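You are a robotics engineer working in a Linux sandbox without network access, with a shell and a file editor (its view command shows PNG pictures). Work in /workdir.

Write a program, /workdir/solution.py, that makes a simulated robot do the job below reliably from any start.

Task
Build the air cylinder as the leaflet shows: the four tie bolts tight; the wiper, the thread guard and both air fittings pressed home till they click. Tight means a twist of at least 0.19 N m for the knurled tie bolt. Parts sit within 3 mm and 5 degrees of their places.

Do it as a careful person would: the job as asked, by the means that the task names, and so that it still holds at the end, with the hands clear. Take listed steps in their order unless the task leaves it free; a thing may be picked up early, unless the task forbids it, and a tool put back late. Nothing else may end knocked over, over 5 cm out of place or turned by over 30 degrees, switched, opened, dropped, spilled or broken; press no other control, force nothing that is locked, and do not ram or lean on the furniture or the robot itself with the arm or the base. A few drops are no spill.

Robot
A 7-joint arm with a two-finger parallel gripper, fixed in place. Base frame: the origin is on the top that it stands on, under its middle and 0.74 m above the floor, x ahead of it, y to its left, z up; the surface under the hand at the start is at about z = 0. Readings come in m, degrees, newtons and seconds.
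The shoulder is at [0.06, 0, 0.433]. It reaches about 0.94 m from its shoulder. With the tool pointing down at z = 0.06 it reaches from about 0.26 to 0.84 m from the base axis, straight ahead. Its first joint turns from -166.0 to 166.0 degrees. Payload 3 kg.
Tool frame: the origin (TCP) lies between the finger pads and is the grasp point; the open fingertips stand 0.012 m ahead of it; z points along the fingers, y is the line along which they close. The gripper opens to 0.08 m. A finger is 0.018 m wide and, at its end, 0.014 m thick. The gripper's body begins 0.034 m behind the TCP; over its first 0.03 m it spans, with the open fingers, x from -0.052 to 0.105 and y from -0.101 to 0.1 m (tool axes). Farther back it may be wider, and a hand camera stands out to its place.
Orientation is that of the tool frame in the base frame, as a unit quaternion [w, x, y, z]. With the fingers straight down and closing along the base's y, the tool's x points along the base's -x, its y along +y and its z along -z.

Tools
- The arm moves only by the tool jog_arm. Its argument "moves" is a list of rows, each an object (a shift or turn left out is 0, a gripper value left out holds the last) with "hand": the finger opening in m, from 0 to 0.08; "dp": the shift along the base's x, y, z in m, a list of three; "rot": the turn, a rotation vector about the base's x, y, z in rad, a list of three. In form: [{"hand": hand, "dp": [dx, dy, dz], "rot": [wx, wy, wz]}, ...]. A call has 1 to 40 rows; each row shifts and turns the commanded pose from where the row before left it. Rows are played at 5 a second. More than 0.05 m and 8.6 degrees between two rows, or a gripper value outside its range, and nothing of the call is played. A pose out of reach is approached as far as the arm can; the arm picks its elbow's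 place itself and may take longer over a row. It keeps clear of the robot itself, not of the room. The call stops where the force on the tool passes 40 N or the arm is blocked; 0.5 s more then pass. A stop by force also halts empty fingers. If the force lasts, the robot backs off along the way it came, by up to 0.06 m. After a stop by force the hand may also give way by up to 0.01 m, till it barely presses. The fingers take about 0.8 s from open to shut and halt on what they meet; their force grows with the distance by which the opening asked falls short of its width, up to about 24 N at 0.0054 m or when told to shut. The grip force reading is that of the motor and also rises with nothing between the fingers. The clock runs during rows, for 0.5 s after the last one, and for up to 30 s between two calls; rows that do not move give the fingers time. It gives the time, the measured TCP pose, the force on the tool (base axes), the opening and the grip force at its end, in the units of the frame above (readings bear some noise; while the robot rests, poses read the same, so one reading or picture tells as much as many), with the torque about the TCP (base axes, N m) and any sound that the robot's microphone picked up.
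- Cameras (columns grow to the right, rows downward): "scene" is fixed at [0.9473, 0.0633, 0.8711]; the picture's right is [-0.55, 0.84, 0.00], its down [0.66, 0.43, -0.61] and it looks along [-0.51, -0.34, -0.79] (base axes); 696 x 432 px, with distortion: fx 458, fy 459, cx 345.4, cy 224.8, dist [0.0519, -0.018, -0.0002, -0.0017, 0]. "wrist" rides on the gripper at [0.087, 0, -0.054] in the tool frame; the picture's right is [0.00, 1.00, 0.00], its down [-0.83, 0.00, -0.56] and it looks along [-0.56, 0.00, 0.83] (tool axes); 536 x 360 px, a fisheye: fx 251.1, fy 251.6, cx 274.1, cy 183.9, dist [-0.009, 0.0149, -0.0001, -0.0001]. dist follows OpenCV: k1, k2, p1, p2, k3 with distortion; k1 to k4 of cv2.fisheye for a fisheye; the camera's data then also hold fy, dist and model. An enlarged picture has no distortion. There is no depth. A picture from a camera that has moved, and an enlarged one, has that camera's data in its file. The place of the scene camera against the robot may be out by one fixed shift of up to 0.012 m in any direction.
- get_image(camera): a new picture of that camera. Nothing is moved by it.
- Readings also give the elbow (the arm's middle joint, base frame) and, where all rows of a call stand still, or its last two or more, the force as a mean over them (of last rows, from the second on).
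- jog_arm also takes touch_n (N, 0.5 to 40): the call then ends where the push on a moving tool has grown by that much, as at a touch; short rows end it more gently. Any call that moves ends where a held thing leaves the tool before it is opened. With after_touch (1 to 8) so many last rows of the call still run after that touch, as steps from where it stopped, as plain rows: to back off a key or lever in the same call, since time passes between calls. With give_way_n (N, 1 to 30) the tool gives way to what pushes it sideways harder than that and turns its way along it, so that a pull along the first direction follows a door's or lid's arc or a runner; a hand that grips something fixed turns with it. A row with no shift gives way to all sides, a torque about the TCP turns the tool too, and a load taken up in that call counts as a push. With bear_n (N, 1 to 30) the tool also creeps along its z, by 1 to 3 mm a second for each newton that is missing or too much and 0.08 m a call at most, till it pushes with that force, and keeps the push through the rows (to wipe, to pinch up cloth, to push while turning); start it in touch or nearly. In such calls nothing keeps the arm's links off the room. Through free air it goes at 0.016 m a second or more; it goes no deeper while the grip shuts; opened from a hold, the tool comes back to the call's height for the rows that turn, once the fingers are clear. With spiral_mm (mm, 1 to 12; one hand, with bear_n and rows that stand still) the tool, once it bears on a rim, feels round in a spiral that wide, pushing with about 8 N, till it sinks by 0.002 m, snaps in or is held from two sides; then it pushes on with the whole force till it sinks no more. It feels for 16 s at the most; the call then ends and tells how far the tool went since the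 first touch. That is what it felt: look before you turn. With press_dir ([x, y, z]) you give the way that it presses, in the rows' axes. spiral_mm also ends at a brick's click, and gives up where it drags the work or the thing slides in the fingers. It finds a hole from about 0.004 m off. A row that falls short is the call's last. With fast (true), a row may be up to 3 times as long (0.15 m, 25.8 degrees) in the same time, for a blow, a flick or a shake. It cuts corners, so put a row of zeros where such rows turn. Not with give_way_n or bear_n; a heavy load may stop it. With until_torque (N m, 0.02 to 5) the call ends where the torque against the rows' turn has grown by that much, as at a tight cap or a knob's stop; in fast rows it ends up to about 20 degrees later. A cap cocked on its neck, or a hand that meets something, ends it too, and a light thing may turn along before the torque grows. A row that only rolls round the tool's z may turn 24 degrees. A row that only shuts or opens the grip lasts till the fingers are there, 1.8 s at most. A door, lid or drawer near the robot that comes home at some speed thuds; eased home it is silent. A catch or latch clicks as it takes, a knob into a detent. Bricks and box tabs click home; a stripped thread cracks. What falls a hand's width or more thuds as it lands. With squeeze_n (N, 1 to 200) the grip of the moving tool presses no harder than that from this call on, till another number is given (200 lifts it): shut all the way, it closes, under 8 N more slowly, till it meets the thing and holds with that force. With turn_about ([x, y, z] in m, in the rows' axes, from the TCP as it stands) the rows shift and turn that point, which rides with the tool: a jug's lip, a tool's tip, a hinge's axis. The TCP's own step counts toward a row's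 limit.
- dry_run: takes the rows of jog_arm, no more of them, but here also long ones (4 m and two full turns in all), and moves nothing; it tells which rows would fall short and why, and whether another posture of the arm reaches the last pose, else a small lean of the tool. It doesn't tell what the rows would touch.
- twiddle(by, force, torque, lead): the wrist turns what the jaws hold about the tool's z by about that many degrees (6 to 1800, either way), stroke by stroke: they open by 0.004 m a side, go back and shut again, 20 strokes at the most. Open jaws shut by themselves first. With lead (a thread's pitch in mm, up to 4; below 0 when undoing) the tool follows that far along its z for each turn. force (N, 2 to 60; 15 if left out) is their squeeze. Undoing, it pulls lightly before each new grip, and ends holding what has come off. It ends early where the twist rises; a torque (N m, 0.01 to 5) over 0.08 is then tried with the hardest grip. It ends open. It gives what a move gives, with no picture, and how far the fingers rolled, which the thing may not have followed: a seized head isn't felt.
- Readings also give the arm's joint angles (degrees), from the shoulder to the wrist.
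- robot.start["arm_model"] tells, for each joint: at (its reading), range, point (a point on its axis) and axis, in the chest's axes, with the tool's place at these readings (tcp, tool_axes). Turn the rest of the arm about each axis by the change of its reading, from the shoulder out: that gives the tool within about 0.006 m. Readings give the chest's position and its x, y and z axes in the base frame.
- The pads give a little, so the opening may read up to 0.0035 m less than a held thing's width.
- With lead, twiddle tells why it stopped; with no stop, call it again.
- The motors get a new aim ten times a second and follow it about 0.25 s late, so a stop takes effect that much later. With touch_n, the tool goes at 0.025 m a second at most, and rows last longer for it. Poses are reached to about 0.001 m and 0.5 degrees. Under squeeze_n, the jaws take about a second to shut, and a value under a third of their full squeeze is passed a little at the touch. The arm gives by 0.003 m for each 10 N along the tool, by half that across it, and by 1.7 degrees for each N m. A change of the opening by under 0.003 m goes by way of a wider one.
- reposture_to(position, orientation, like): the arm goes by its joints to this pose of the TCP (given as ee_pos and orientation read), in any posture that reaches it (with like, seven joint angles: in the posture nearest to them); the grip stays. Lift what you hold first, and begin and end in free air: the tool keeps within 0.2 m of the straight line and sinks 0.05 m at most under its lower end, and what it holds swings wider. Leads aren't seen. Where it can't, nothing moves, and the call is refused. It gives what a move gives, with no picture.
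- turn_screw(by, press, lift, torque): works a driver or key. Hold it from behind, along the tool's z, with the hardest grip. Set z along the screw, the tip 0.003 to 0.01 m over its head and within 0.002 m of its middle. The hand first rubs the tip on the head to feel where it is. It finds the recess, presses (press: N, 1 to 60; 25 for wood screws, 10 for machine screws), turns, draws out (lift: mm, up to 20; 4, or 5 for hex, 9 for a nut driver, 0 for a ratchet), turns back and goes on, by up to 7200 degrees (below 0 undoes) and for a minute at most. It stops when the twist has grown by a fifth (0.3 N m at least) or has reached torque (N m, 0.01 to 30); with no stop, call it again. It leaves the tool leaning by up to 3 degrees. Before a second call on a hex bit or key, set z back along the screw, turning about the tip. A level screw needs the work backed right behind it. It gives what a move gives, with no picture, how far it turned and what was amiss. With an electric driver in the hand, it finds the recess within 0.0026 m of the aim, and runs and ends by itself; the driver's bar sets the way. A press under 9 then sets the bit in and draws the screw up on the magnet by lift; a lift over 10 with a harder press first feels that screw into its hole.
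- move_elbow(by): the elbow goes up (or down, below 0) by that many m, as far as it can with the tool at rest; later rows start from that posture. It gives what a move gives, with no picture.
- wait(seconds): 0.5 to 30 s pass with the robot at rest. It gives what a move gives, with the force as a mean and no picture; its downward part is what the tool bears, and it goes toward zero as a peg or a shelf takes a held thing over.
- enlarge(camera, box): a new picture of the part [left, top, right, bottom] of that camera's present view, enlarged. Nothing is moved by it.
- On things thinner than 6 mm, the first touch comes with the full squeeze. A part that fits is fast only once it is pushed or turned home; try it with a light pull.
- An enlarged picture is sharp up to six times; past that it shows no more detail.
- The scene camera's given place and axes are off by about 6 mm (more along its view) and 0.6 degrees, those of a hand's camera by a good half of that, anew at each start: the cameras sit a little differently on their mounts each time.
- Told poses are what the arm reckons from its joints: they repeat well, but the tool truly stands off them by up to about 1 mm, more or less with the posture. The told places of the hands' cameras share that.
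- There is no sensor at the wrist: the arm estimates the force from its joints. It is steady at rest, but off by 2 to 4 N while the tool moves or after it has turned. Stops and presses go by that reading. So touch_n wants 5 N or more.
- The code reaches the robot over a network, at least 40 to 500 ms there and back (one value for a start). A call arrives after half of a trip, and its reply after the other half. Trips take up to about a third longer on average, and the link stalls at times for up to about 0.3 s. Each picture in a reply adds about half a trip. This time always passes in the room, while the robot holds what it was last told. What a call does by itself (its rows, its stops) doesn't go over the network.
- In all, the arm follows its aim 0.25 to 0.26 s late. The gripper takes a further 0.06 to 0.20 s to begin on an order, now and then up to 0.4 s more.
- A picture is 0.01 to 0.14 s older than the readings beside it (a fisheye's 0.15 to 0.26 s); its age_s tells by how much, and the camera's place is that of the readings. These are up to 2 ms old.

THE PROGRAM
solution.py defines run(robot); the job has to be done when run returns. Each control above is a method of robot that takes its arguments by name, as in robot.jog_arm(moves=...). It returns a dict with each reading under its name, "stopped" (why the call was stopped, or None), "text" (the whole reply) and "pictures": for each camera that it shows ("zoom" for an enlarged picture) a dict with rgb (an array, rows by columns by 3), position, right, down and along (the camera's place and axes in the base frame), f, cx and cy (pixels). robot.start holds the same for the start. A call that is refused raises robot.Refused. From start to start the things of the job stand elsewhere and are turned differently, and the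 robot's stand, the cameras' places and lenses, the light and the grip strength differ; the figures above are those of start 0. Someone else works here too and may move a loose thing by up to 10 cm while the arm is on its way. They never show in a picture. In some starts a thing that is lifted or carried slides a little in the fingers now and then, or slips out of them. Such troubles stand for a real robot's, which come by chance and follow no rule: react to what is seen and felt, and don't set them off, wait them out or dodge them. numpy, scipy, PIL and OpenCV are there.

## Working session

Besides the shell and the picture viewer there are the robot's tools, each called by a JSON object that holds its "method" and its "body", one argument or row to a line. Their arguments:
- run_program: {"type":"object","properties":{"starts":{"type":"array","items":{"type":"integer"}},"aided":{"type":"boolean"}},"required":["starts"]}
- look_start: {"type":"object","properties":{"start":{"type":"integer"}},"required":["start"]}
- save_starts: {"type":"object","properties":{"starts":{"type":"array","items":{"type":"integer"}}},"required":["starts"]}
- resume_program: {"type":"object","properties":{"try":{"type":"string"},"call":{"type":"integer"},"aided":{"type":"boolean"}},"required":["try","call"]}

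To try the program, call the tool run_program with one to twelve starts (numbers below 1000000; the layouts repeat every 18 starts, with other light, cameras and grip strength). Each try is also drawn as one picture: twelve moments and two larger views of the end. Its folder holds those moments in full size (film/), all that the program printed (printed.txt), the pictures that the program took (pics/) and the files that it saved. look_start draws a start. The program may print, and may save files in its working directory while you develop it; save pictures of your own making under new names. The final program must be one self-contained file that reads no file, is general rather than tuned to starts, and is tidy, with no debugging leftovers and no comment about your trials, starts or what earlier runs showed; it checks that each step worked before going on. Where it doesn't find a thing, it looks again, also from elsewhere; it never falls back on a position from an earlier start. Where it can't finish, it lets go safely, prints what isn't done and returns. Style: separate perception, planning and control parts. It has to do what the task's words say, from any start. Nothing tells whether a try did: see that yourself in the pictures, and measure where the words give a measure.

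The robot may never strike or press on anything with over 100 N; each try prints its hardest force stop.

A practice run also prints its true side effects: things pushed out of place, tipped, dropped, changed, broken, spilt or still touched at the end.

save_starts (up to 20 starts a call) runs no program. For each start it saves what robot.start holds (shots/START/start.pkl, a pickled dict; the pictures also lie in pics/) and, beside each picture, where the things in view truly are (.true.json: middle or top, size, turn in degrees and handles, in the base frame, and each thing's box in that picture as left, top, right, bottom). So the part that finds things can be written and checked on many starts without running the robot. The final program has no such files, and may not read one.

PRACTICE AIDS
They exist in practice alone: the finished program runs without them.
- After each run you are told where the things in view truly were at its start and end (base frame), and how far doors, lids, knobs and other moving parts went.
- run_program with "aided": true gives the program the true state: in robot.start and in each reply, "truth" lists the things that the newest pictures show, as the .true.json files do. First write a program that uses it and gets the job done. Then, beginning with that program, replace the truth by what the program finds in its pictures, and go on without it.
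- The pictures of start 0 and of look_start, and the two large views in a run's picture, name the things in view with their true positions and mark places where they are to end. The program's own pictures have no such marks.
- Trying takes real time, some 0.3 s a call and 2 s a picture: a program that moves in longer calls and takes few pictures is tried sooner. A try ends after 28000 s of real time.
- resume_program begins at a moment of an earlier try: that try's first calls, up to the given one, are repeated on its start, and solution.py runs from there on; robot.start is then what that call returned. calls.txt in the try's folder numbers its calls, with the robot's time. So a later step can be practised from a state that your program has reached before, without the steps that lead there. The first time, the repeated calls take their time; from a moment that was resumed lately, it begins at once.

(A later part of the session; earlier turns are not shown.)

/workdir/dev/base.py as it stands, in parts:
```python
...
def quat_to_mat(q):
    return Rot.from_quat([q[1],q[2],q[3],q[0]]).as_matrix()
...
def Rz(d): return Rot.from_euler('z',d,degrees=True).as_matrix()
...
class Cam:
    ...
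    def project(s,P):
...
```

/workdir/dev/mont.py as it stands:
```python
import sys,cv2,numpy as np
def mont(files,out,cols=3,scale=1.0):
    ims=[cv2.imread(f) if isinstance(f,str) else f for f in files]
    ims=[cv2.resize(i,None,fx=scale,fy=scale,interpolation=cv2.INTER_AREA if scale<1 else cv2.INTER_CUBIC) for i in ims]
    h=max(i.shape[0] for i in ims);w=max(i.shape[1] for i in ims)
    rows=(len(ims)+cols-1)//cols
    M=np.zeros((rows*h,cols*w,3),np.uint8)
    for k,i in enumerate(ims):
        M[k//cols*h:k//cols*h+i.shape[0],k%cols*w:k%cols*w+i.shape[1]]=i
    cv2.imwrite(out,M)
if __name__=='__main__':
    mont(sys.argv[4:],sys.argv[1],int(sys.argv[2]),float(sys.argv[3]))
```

View /workdir/pics/a.png

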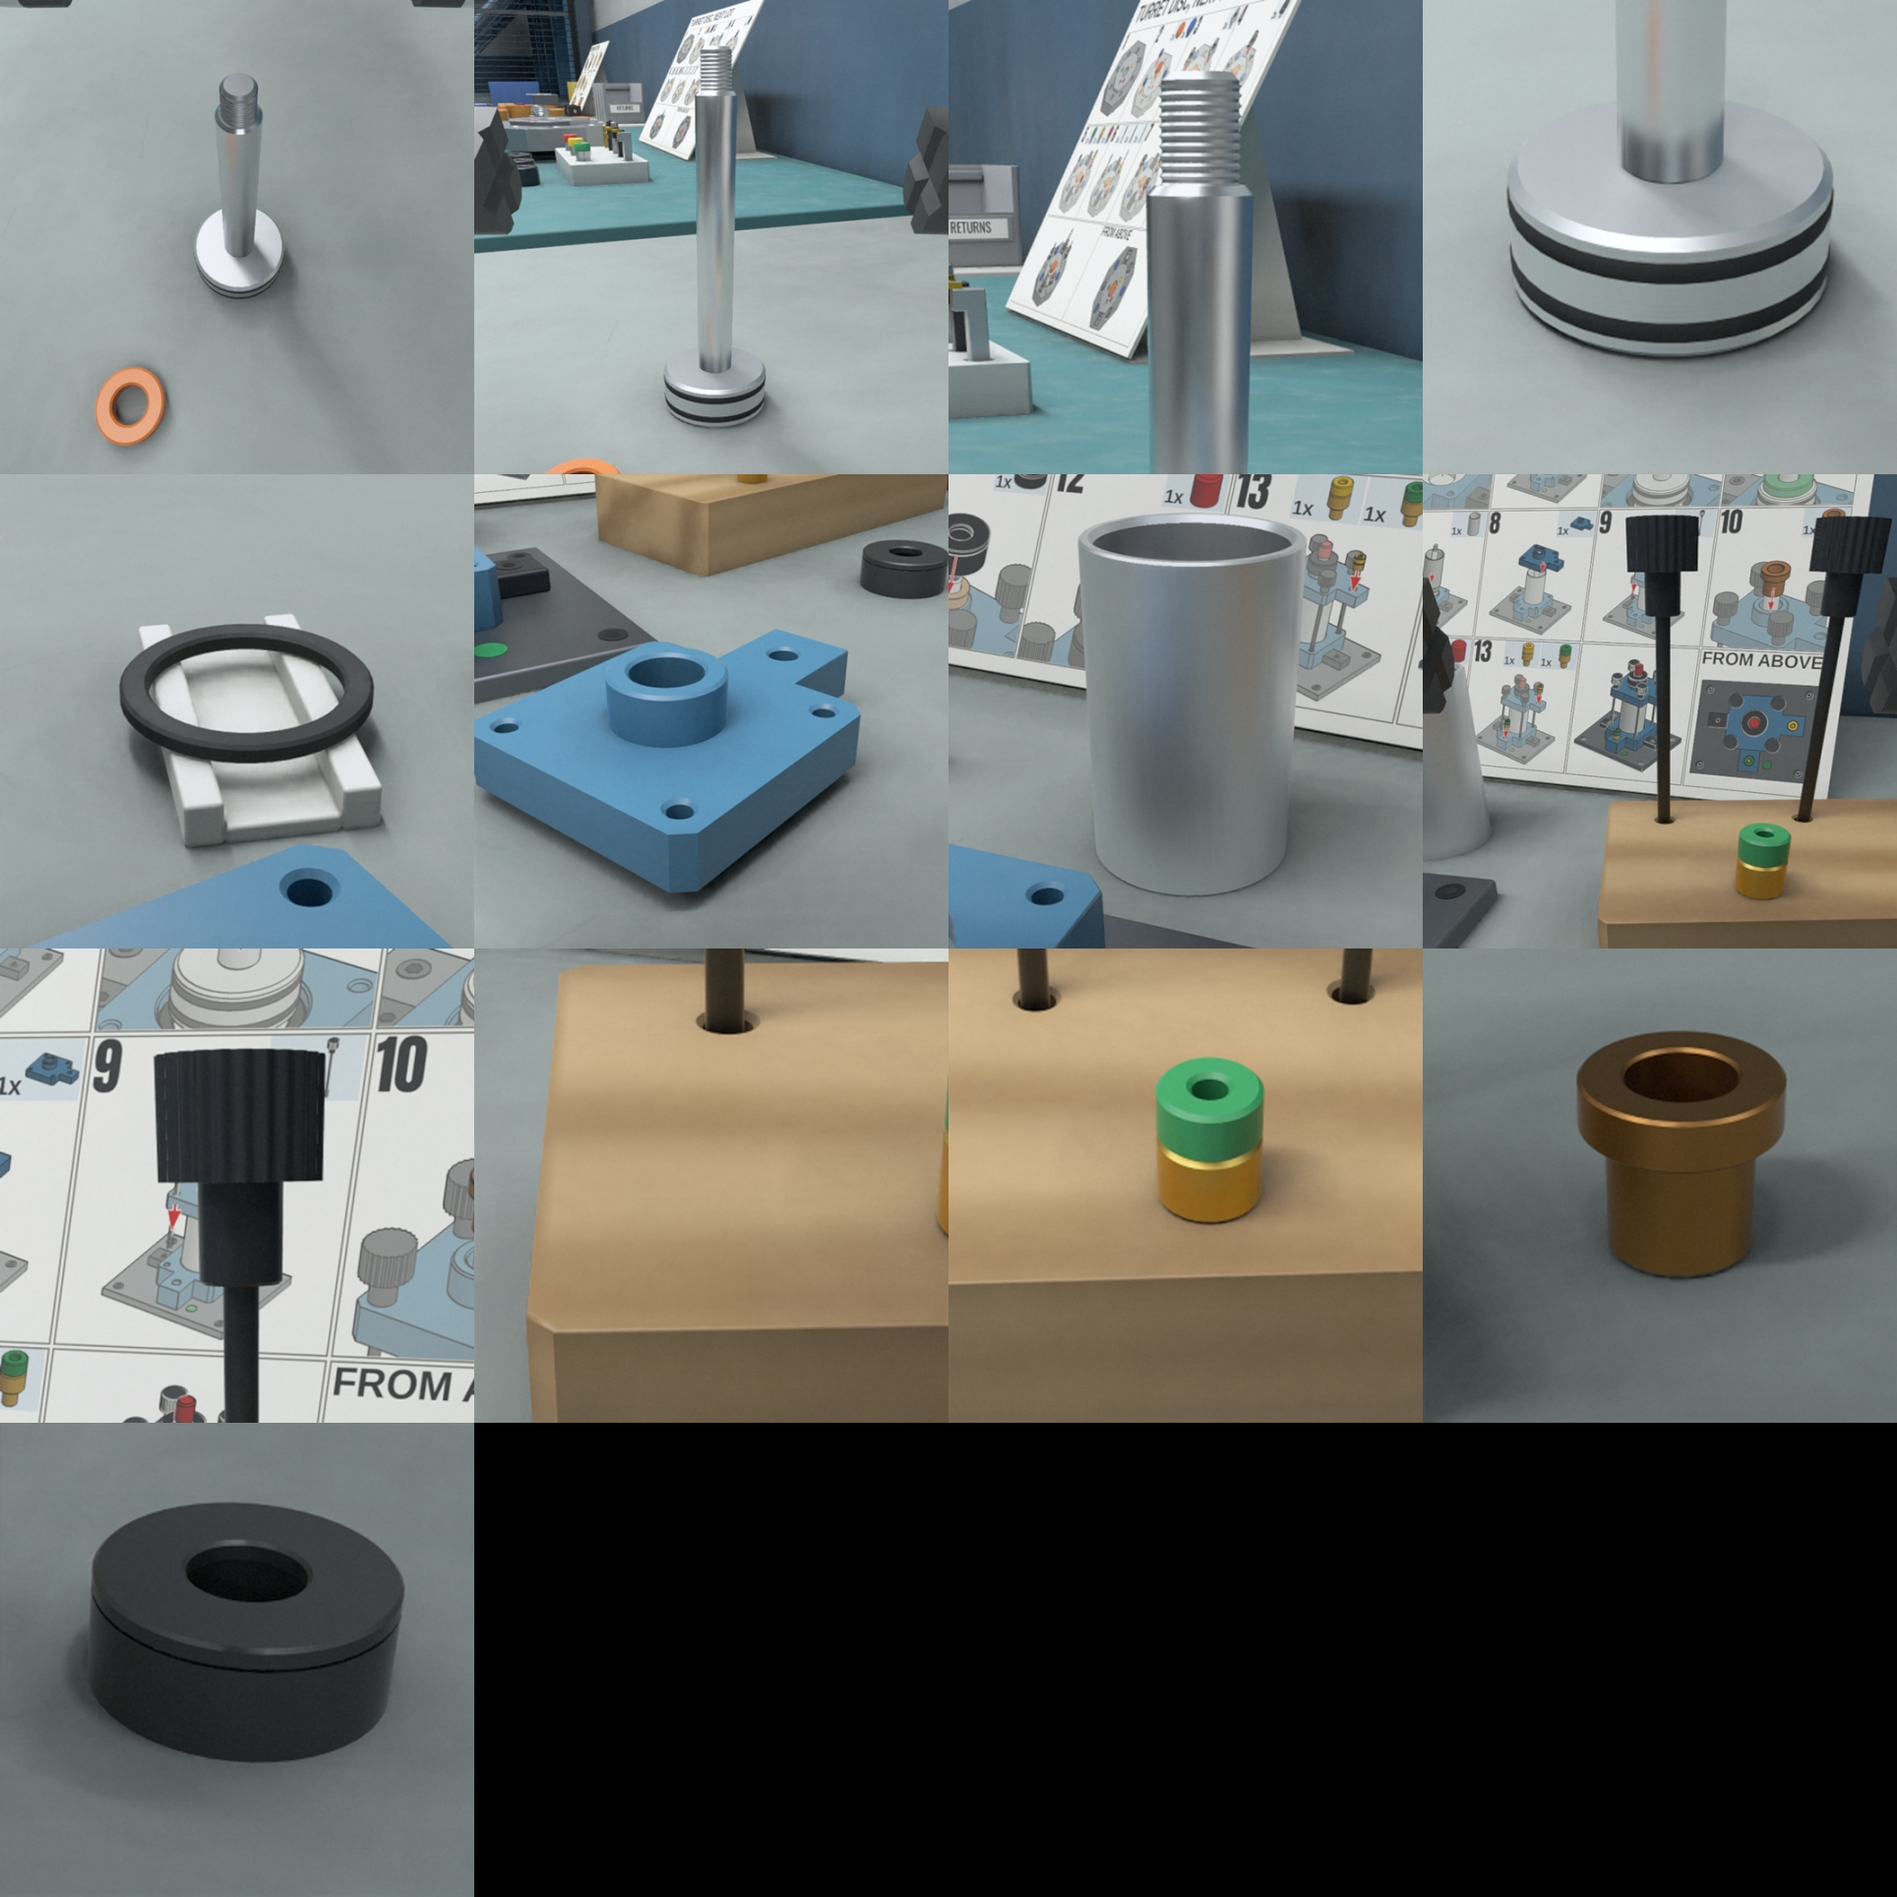

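View /workdir/pics/b.png

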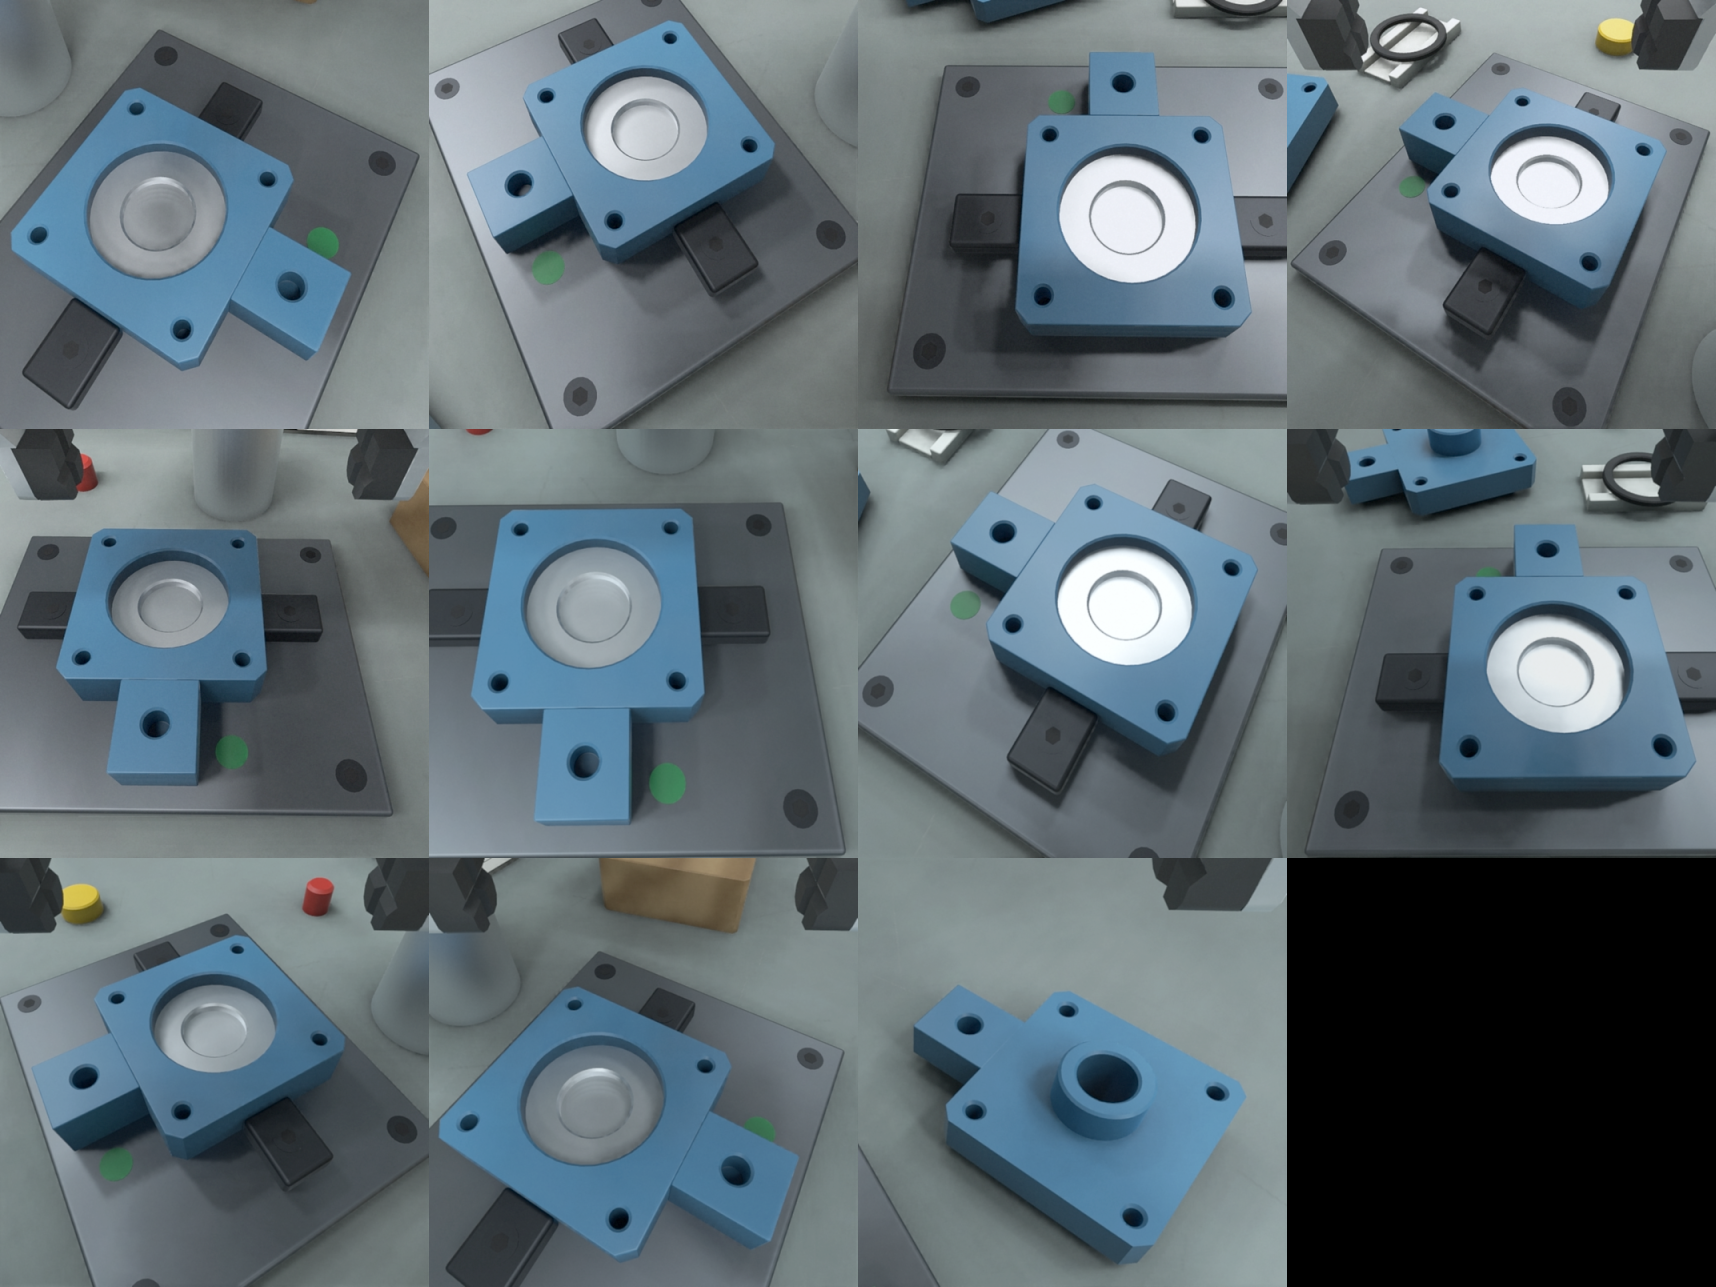

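```bash
cd /workdir; cat > dev/orth.py <<'E'
import sys; sys.path.insert(0,'dev')
from mont import *
from base import *
def plane_view(c,o,ex,ey,half,res=0.0002,grid=0.01):
    n=int(half/res); g=np.arange(-n,n+1)*res
    P=np.array(o)+g[None,:,None]*np.array(ex)-g[:,None,None]*np.array(ey)
    uv=c.project(P).astype(np.float32)
    im=cv2.remap(np.ascontiguousarray(c.rgb[...,::-1]),uv[...,0],uv[...,1],cv2.INTER_CUBIC)
    im=(255*(im/255.)**.75).astype(np.uint8)
    ov=im.copy()
    k=int(half/grid)
    for i in range(-k,k+1):
        q=int(round(n+i*grid/res))
        cv2.line(ov,(q,0),(q,2*n),(0,0,255),1); cv2.line(ov,(0,q),(2*n,q),(0,0,255),1)
    im=cv2.addWeighted(im,.7,ov,.3,0)
    for i in range(-k,k+1):
        q=int(round(n+i*grid/res))
        cv2.putText(im,f'{i*grid*1000:.0f}',(q,12),0,.4,(0,255,255));cv2.putText(im,f'{-i*grid*1000:.0f}',(0,q),0,.4,(0,255,255))
    return im
E
python3 - <<'E'
import sys; sys.path.insert(0,'dev')
from orth import *
D=pickle.load(open('runs/006_start36/data.pkl','rb'))
mont([plane_view(Cam(D[i]['pic']),[.408,-.3,.036],[1,0,0],[0,1,0],.085) for i in (1,4)],'pics/a.png',2,1)
E
```

```text
(no output)
```

View /workdir/pics/a.png

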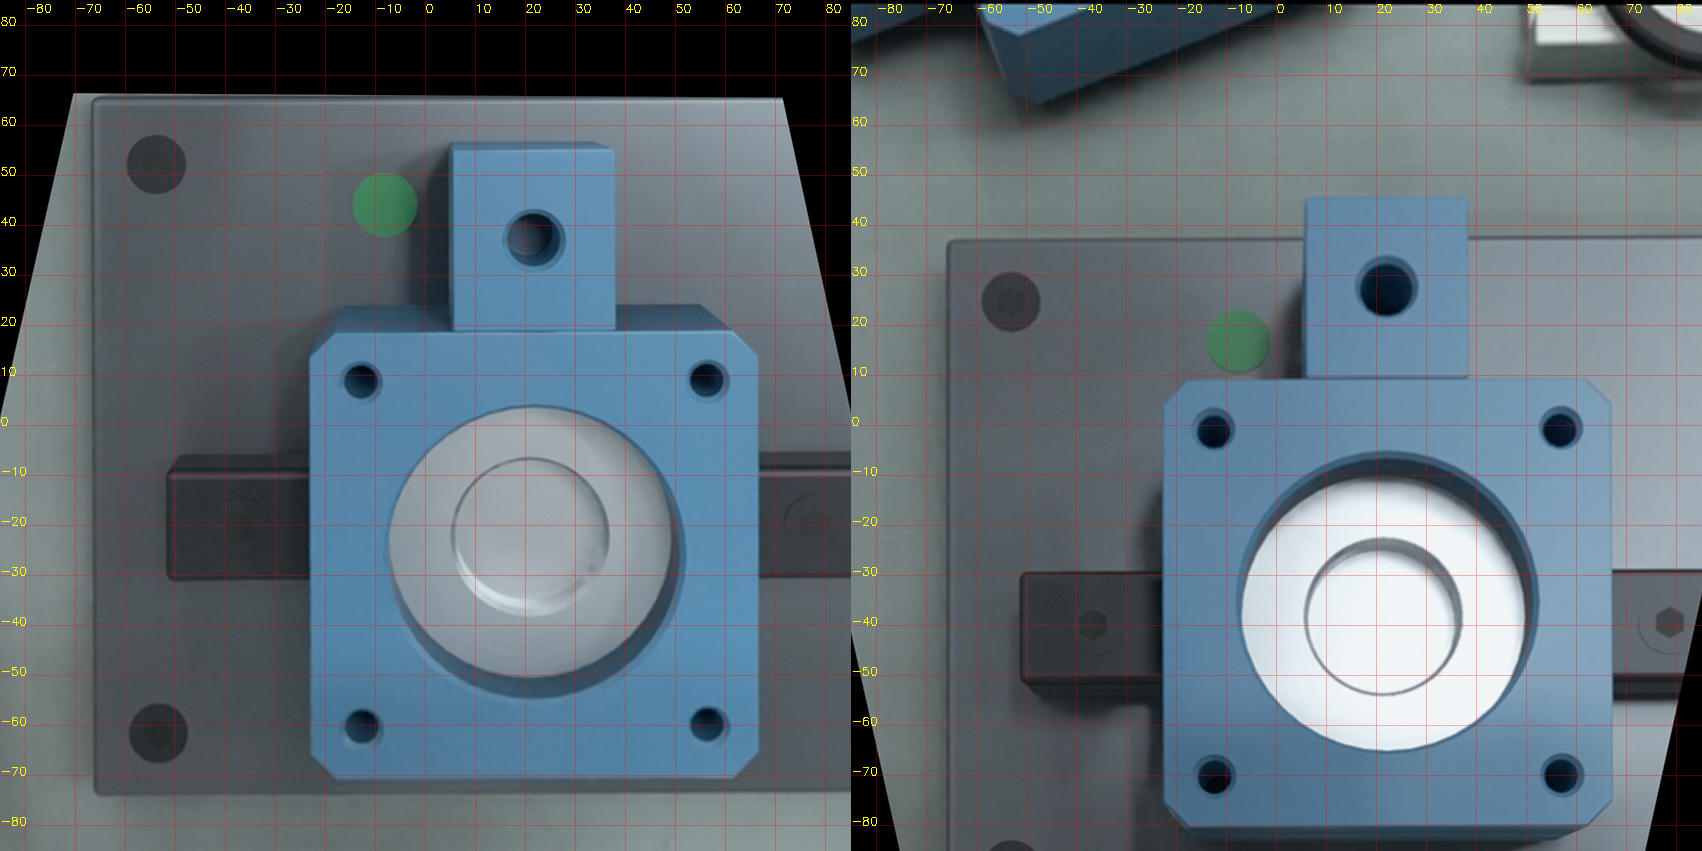

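```bash
cd /workdir; python3 - <<'E'
import sys; sys.path.insert(0,'dev')
from orth import *
np.set_printoptions(suppress=True,linewidth=200)
M=pickle.load(open('shots/0/start.pkl','rb'))['arm_model']
def fk(q):
    q=np.radians(np.array(q,float)); q=q.copy()
    q[3]=-q[3]; q[5]=np.pi-q[5]; q[6]+=np.pi/4
    a=[0,0,0,.0825,-.0825,0,.088]; d=[.333,0,.316,0,.384,0,0]; al=np.array([0,-1,1,1,-1,1,1])*np.pi/2
    T=np.eye(4); T[:3,3]=[.06,0,.1]
    for i in range(7):
        ca,sa,c,s=np.cos(al[i]),np.sin(al[i]),np.cos(q[i]),np.sin(q[i])
        T=T@np.array([[c,-s,0,a[i]],[s*ca,c*ca,-sa,-d[i]*sa],[s*sa,c*sa,ca,d[i]*ca],[0,0,0,1]])
    F=np.eye(4); F[:3,:3]=Rz(135); F[2,3]=.107+.1
    return T@F
print(fk(M['at']),M['tcp'],M['tool_axes'])
for s in (0,36):
  D=pickle.load(open(f'runs/006_start{s}/data.pkl','rb'))
  for d in D:
    c=Cam(d['pic']); R=quat_to_mat(d['state']['orientation']); p=np.array(d['state']['ee_pos'])
    T=fk(d['state']['joint angles'])
    print((R.T@(c.pos-p)*1000).round(2), np.degrees(Rot.from_matrix(R.T@c.R.T@Rz(-90)).as_rotvec()).round(2), ((T[:3,3]-p)*1000).round(1),np.degrees(Rot.from_matrix(T[:3,:3]@R.T).as_rotvec()).round(2), d['state']['mean force'])
E
```

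```text
[[-0.99999894  0.00099336  0.00106275  0.38230259]
 [ 0.00099161  0.99999816 -0.00164264 -0.33335467]
 [-0.00106438 -0.00164158 -0.99999809  0.34192331]
 [ 0.          0.          0.          1.        ]] [0.3823, -0.3333, -0.091] [[-1.0, 0.001, -0.001], [0.001, 1.0, -0.0016], [0.001, -0.0016, -1.0]]
[ 85.98   0.22 -52.92] [ -0.1  -34.2    0.04] [ 0.   0.4 -0.2] [-0.02 -0.01  0.06] [-0.79, -3.6, 2.15]
[ 86.1   -0.19 -53.2 ] [ -0.08 -34.32   0.01] [-0.7 -0.1 -0.4] [ 0.01  0.   -0.02] [-0.32, -1.93, 1.75]
[ 86.35  -0.58 -52.89] [  0.07 -34.21   0.01] [ 0.2  0.4 -0.5] [0.06 0.05 0.02] [-0.61, -1.64, 1.38]
[ 87.13  -0.6  -53.06] [  0.02 -34.22   0.03] [ 0.  -0.2  0.2] [0.02 0.03 0.  ] [-0.13, -0.12, -0.94]
[ 87.35   0.   -53.05] [  0.03 -34.19  -0.02] [-0.4  0.1  0. ] [ 0.05  0.04 -0.05] [0.61, 1.92, -0.69]
[ 86.9    0.05 -52.9 ] [ -0.03 -34.14  -0.01] [-0.4 -0.1 -0.3] [ 0.01  0.07 -0.06] [1.13, 1.75, 0.83]
[ 87.1   -0.38 -52.85] [  0.06 -34.31  -0.  ] [ 0.  -0.1 -0. ] [ 0.07 -0.08  0.02] [0.0, 0.6, 1.62]
[ 86.31  -0.41 -52.73] [  0.04 -34.3    0.05] [-0.5 -0.3 -0.2] [-0.01  0.01 -0.08] [0.61, -1.39, 0.63]
[ 86.05  -0.14 -53.24] [ -0.07 -34.14   0.02] [ 0.9  0.4 -0. ] [ 0.07 -0.09  0.06] [-0.71, -2.85, 0.46]
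[ 86.14   0.36 -52.99] [ -0.03 -34.17   0.07] [-0.1 -0.  -0.1] [ 0.04 -0.05 -0.06] [-0.28, -3.01, 1.15]
[ 86.71   0.42 -52.73] [ -0.01 -34.13   0.05] [-0.4  0.2 -0.3] [ 0.01  0.02 -0.08] [-0.15, -3.74, 1.54]
[ 86.8    0.37 -52.83] [  0.01 -34.14   0.08] [ 0.   0.6 -0.2] [ 0.04  0.01 -0.03] [0.06, -3.4, 1.59]
[ 86.28  -0.1  -52.79] [  0.   -34.31  -0.01] [-0.4 -0.1 -0.2] [-0.06  0.07  0.  ] [-0.72, -2.78, 1.69]
[ 86.81  -0.56 -52.81] [  0.03 -34.28   0.05] [0.3 0.3 0.2] [ 0.04 -0.11 -0.04] [0.15, -1.34, 0.8]
[ 86.81  -0.99 -52.97] [ -0.04 -34.27  -0.03] [0.3 0.4 0.2] [ 0.07 -0.07  0.06] [0.13, 0.22, 0.73]
[ 86.81  -0.99 -52.97] [ -0.05 -34.27  -0.04] [0.3 0.4 0.2] [ 0.07 -0.07  0.06] [0.13, 0.22, 0.73]
[ 86.81  -0.99 -52.97] [ -0.04 -34.27  -0.03] [0.3 0.4 0.2] [ 0.07 -0.07  0.06] [0.13, 0.22, 0.73]
[ 86.85  -0.47 -53.08] [  0.08 -34.24  -0.03] [-0.1 -0.4  0.1] [-0.08 -0.01 -0.02] [1.47, 0.15, 0.32]
[ 86.49   0.16 -52.52] [ -0.03 -34.21   0.  ] [ 0.5  0.1 -0.4] [ 0.06 -0.06  0.03] [-0.86, -2.86, 0.77]
[ 86.34  -0.03 -52.78] [  0.08 -34.23   0.03] [-0.3  0.1 -0.1] [ 0.01  0.14 -0.08] [-0.95, -1.4, 1.25]
[ 86.36  -0.29 -52.49] [ -0.02 -34.33   0.01] [-0.3 -0.2  0. ] [-0.09  0.06  0.03] [0.43, -1.54, 0.41]
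[ 86.36  -0.29 -52.49] [ -0.02 -34.33   0.01] [-0.3 -0.2  0. ] [-0.09  0.06  0.03] [0.43, -1.54, 0.41]
[ 86.36  -0.29 -52.49] [ -0.02 -34.33   0.01] [-0.3 -0.2  0. ] [-0.09  0.06  0.03] [0.43, -1.54, 0.41]
[ 86.28  -0.26 -52.51] [  0.03 -34.34  -0.01] [ 0.1 -0.3  0.2] [-0.11  0.01 -0.07] [0.39, -1.87, 0.58]
[ 86.08  -0.23 -53.  ] [ -0.05 -34.2    0.01] [ 0.2  0.3 -0. ] [ 0.07 -0.02  0.06] [0.28, -1.36, -0.37]
[ 86.36   0.32 -53.03] [ -0.03 -34.14   0.1 ] [0.6 0.1 0. ] [-0.   -0.17 -0.01] [-0.69, -2.49, 0.14]
[ 85.94   0.49 -52.86] [ -0.01 -34.3    0.06] [-0.4 -0.  -0.1] [-0.06  0.07 -0.08] [-1.86, -0.72, -3.38]
[ 86.12  -0.88 -52.72] [  0.02 -34.26  -0.06] [-0.1  0.2 -0.2] [-0.06  0.04  0.09] [-2.0, -0.02, -2.16]
[ 86.94  -0.65 -52.73] [ -0.06 -34.25  -0.04] [-0.3  0.4 -0.5] [ 0.02 -0.    0.04] [-0.59, -0.4, 1.11]
[ 87.05  -0.21 -52.89] [ -0.02 -34.19   0.04] [-0.1  0.3 -0.3] [-0.02  0.05 -0.03] [0.72, 1.67, 0.57]
[ 87.15   0.4  -52.65] [ -0.01 -34.26   0.09] [ 0.4 -0.1 -0.1] [-0.02 -0.   -0.07] [1.34, 1.55, 1.14]
[ 87.2    0.65 -52.9 ] [  0.08 -34.26  -0.01] [-0.1 -0.3  0.2] [-0.   -0.07 -0.01] [1.41, 2.71, 2.72]
[ 87.2   -0.15 -52.71] [ -0.06 -34.31  -0.03] [ 0.2  0.3 -0.2] [ 0.11 -0.06  0.06] [2.09, 2.05, 0.42]
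[ 86.81  -0.72 -52.85] [ -0.06 -34.18  -0.09] [-0.3  0.  -0.2] [0.02 0.03 0.02] [1.05, -0.14, 0.13]
[ 86.3   -0.31 -52.9 ] [ -0.   -34.24  -0.12] [-0.  -0.1  0.4] [-0.09  0.01  0.09] [-0.16, -1.26, -0.98]
[ 86.18   0.68 -53.08] [  0.07 -34.18  -0.06] [-0.2 -0.1 -0.1] [ 0.05  0.06 -0.02] [-1.06, -1.28, -2.3]
[ 86.84   0.69 -52.65] [ -0.01 -34.32  -0.07] [-0.  -0.1  0. ] [0.05 0.04 0.03] [-1.74, -0.39, -3.01]
[ 86.68   0.52 -52.45] [  0.01 -34.33  -0.03] [ 0.4  0.4 -0.3] [0.12 0.09 0.06] [-0.48, 0.75, -3.27]
[ 86.18  -0.28 -52.77] [  0.03 -34.2   -0.04] [-0.4  0.  -0.3] [ 0.    0.02 -0.02] [-0.84, -1.52, -0.97]
[ 86.66  -0.73 -53.04] [  0.03 -34.2   -0.03] [ 0.  -0.6  0.8] [-0.09  0.01 -0.05] [-0.38, -0.46, -2.18]
[ 86.91  -0.8  -53.29] [ -0.04 -34.13   0.08] [ 0.  -1.1  0.4] [ 0.04 -0.01 -0.14] [0.77, 1.51, -0.85]
[ 86.91  -0.8  -53.29] [ -0.05 -34.13   0.08] [ 0.  -1.1  0.4] [ 0.04 -0.01 -0.14] [0.77, 1.51, -0.85]
[ 86.91  -0.8  -53.29] [ -0.05 -34.13   0.08] [ 0.  -1.1  0.4] [ 0.04 -0.01 -0.14] [0.77, 1.51, -0.85]
[ 86.98  -0.7  -52.89] [ -0.04 -34.27   0.05] [-0.1 -0.2 -0.2] [ 0.03 -0.04 -0.02] [0.23, 2.58, 1.0]
[ 86.01   0.1  -52.88] [ -0.02 -34.15  -0.02] [0.2 0.  0. ] [ 0.11 -0.07  0.01] [-0.63, 0.2, -3.28]
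[ 86.47  -0.47 -52.98] [ -0.05 -34.18  -0.01] [ 0.  0. -0.] [ 0.04 -0.04  0.01] [-0.3, 0.1, -0.66]
[ 86.47  -0.61 -53.05] [ -0.06 -34.12  -0.01] [-0.3  0.3  0.1] [ 0.09 -0.04 -0.01] [-0.57, 1.39, -1.95]
[ 86.47  -0.61 -53.05] [ -0.06 -34.13  -0.01] [-0.3  0.3  0.1] [ 0.09 -0.04 -0.01] [-0.57, 1.39, -1.95]
[ 86.47  -0.61 -53.05] [ -0.06 -34.13  -0.01] [-0.3  0.3  0.1] [ 0.09 -0.04 -0.01] [-0.57, 1.39, -1.95]
[ 86.58  -0.33 -53.07] [  0.05 -34.08   0.04] [ 0.3  0.4 -0.4] [ 0.16  0.01 -0.03] [0.01, 0.92, -1.57]
[ 86.29  -0.31 -52.38] [ -0.04 -34.26  -0.06] [-0.2  0.4 -0.2] [-0.03 -0.    0.03] [-0.61, -0.89, 0.01]
[ 86.52   0.26 -52.72] [ -0.04 -34.16  -0.  ] [-0.3 -0.3 -0.1] [-0.04 -0.05 -0.05] [-0.49, 0.51, -1.78]
```

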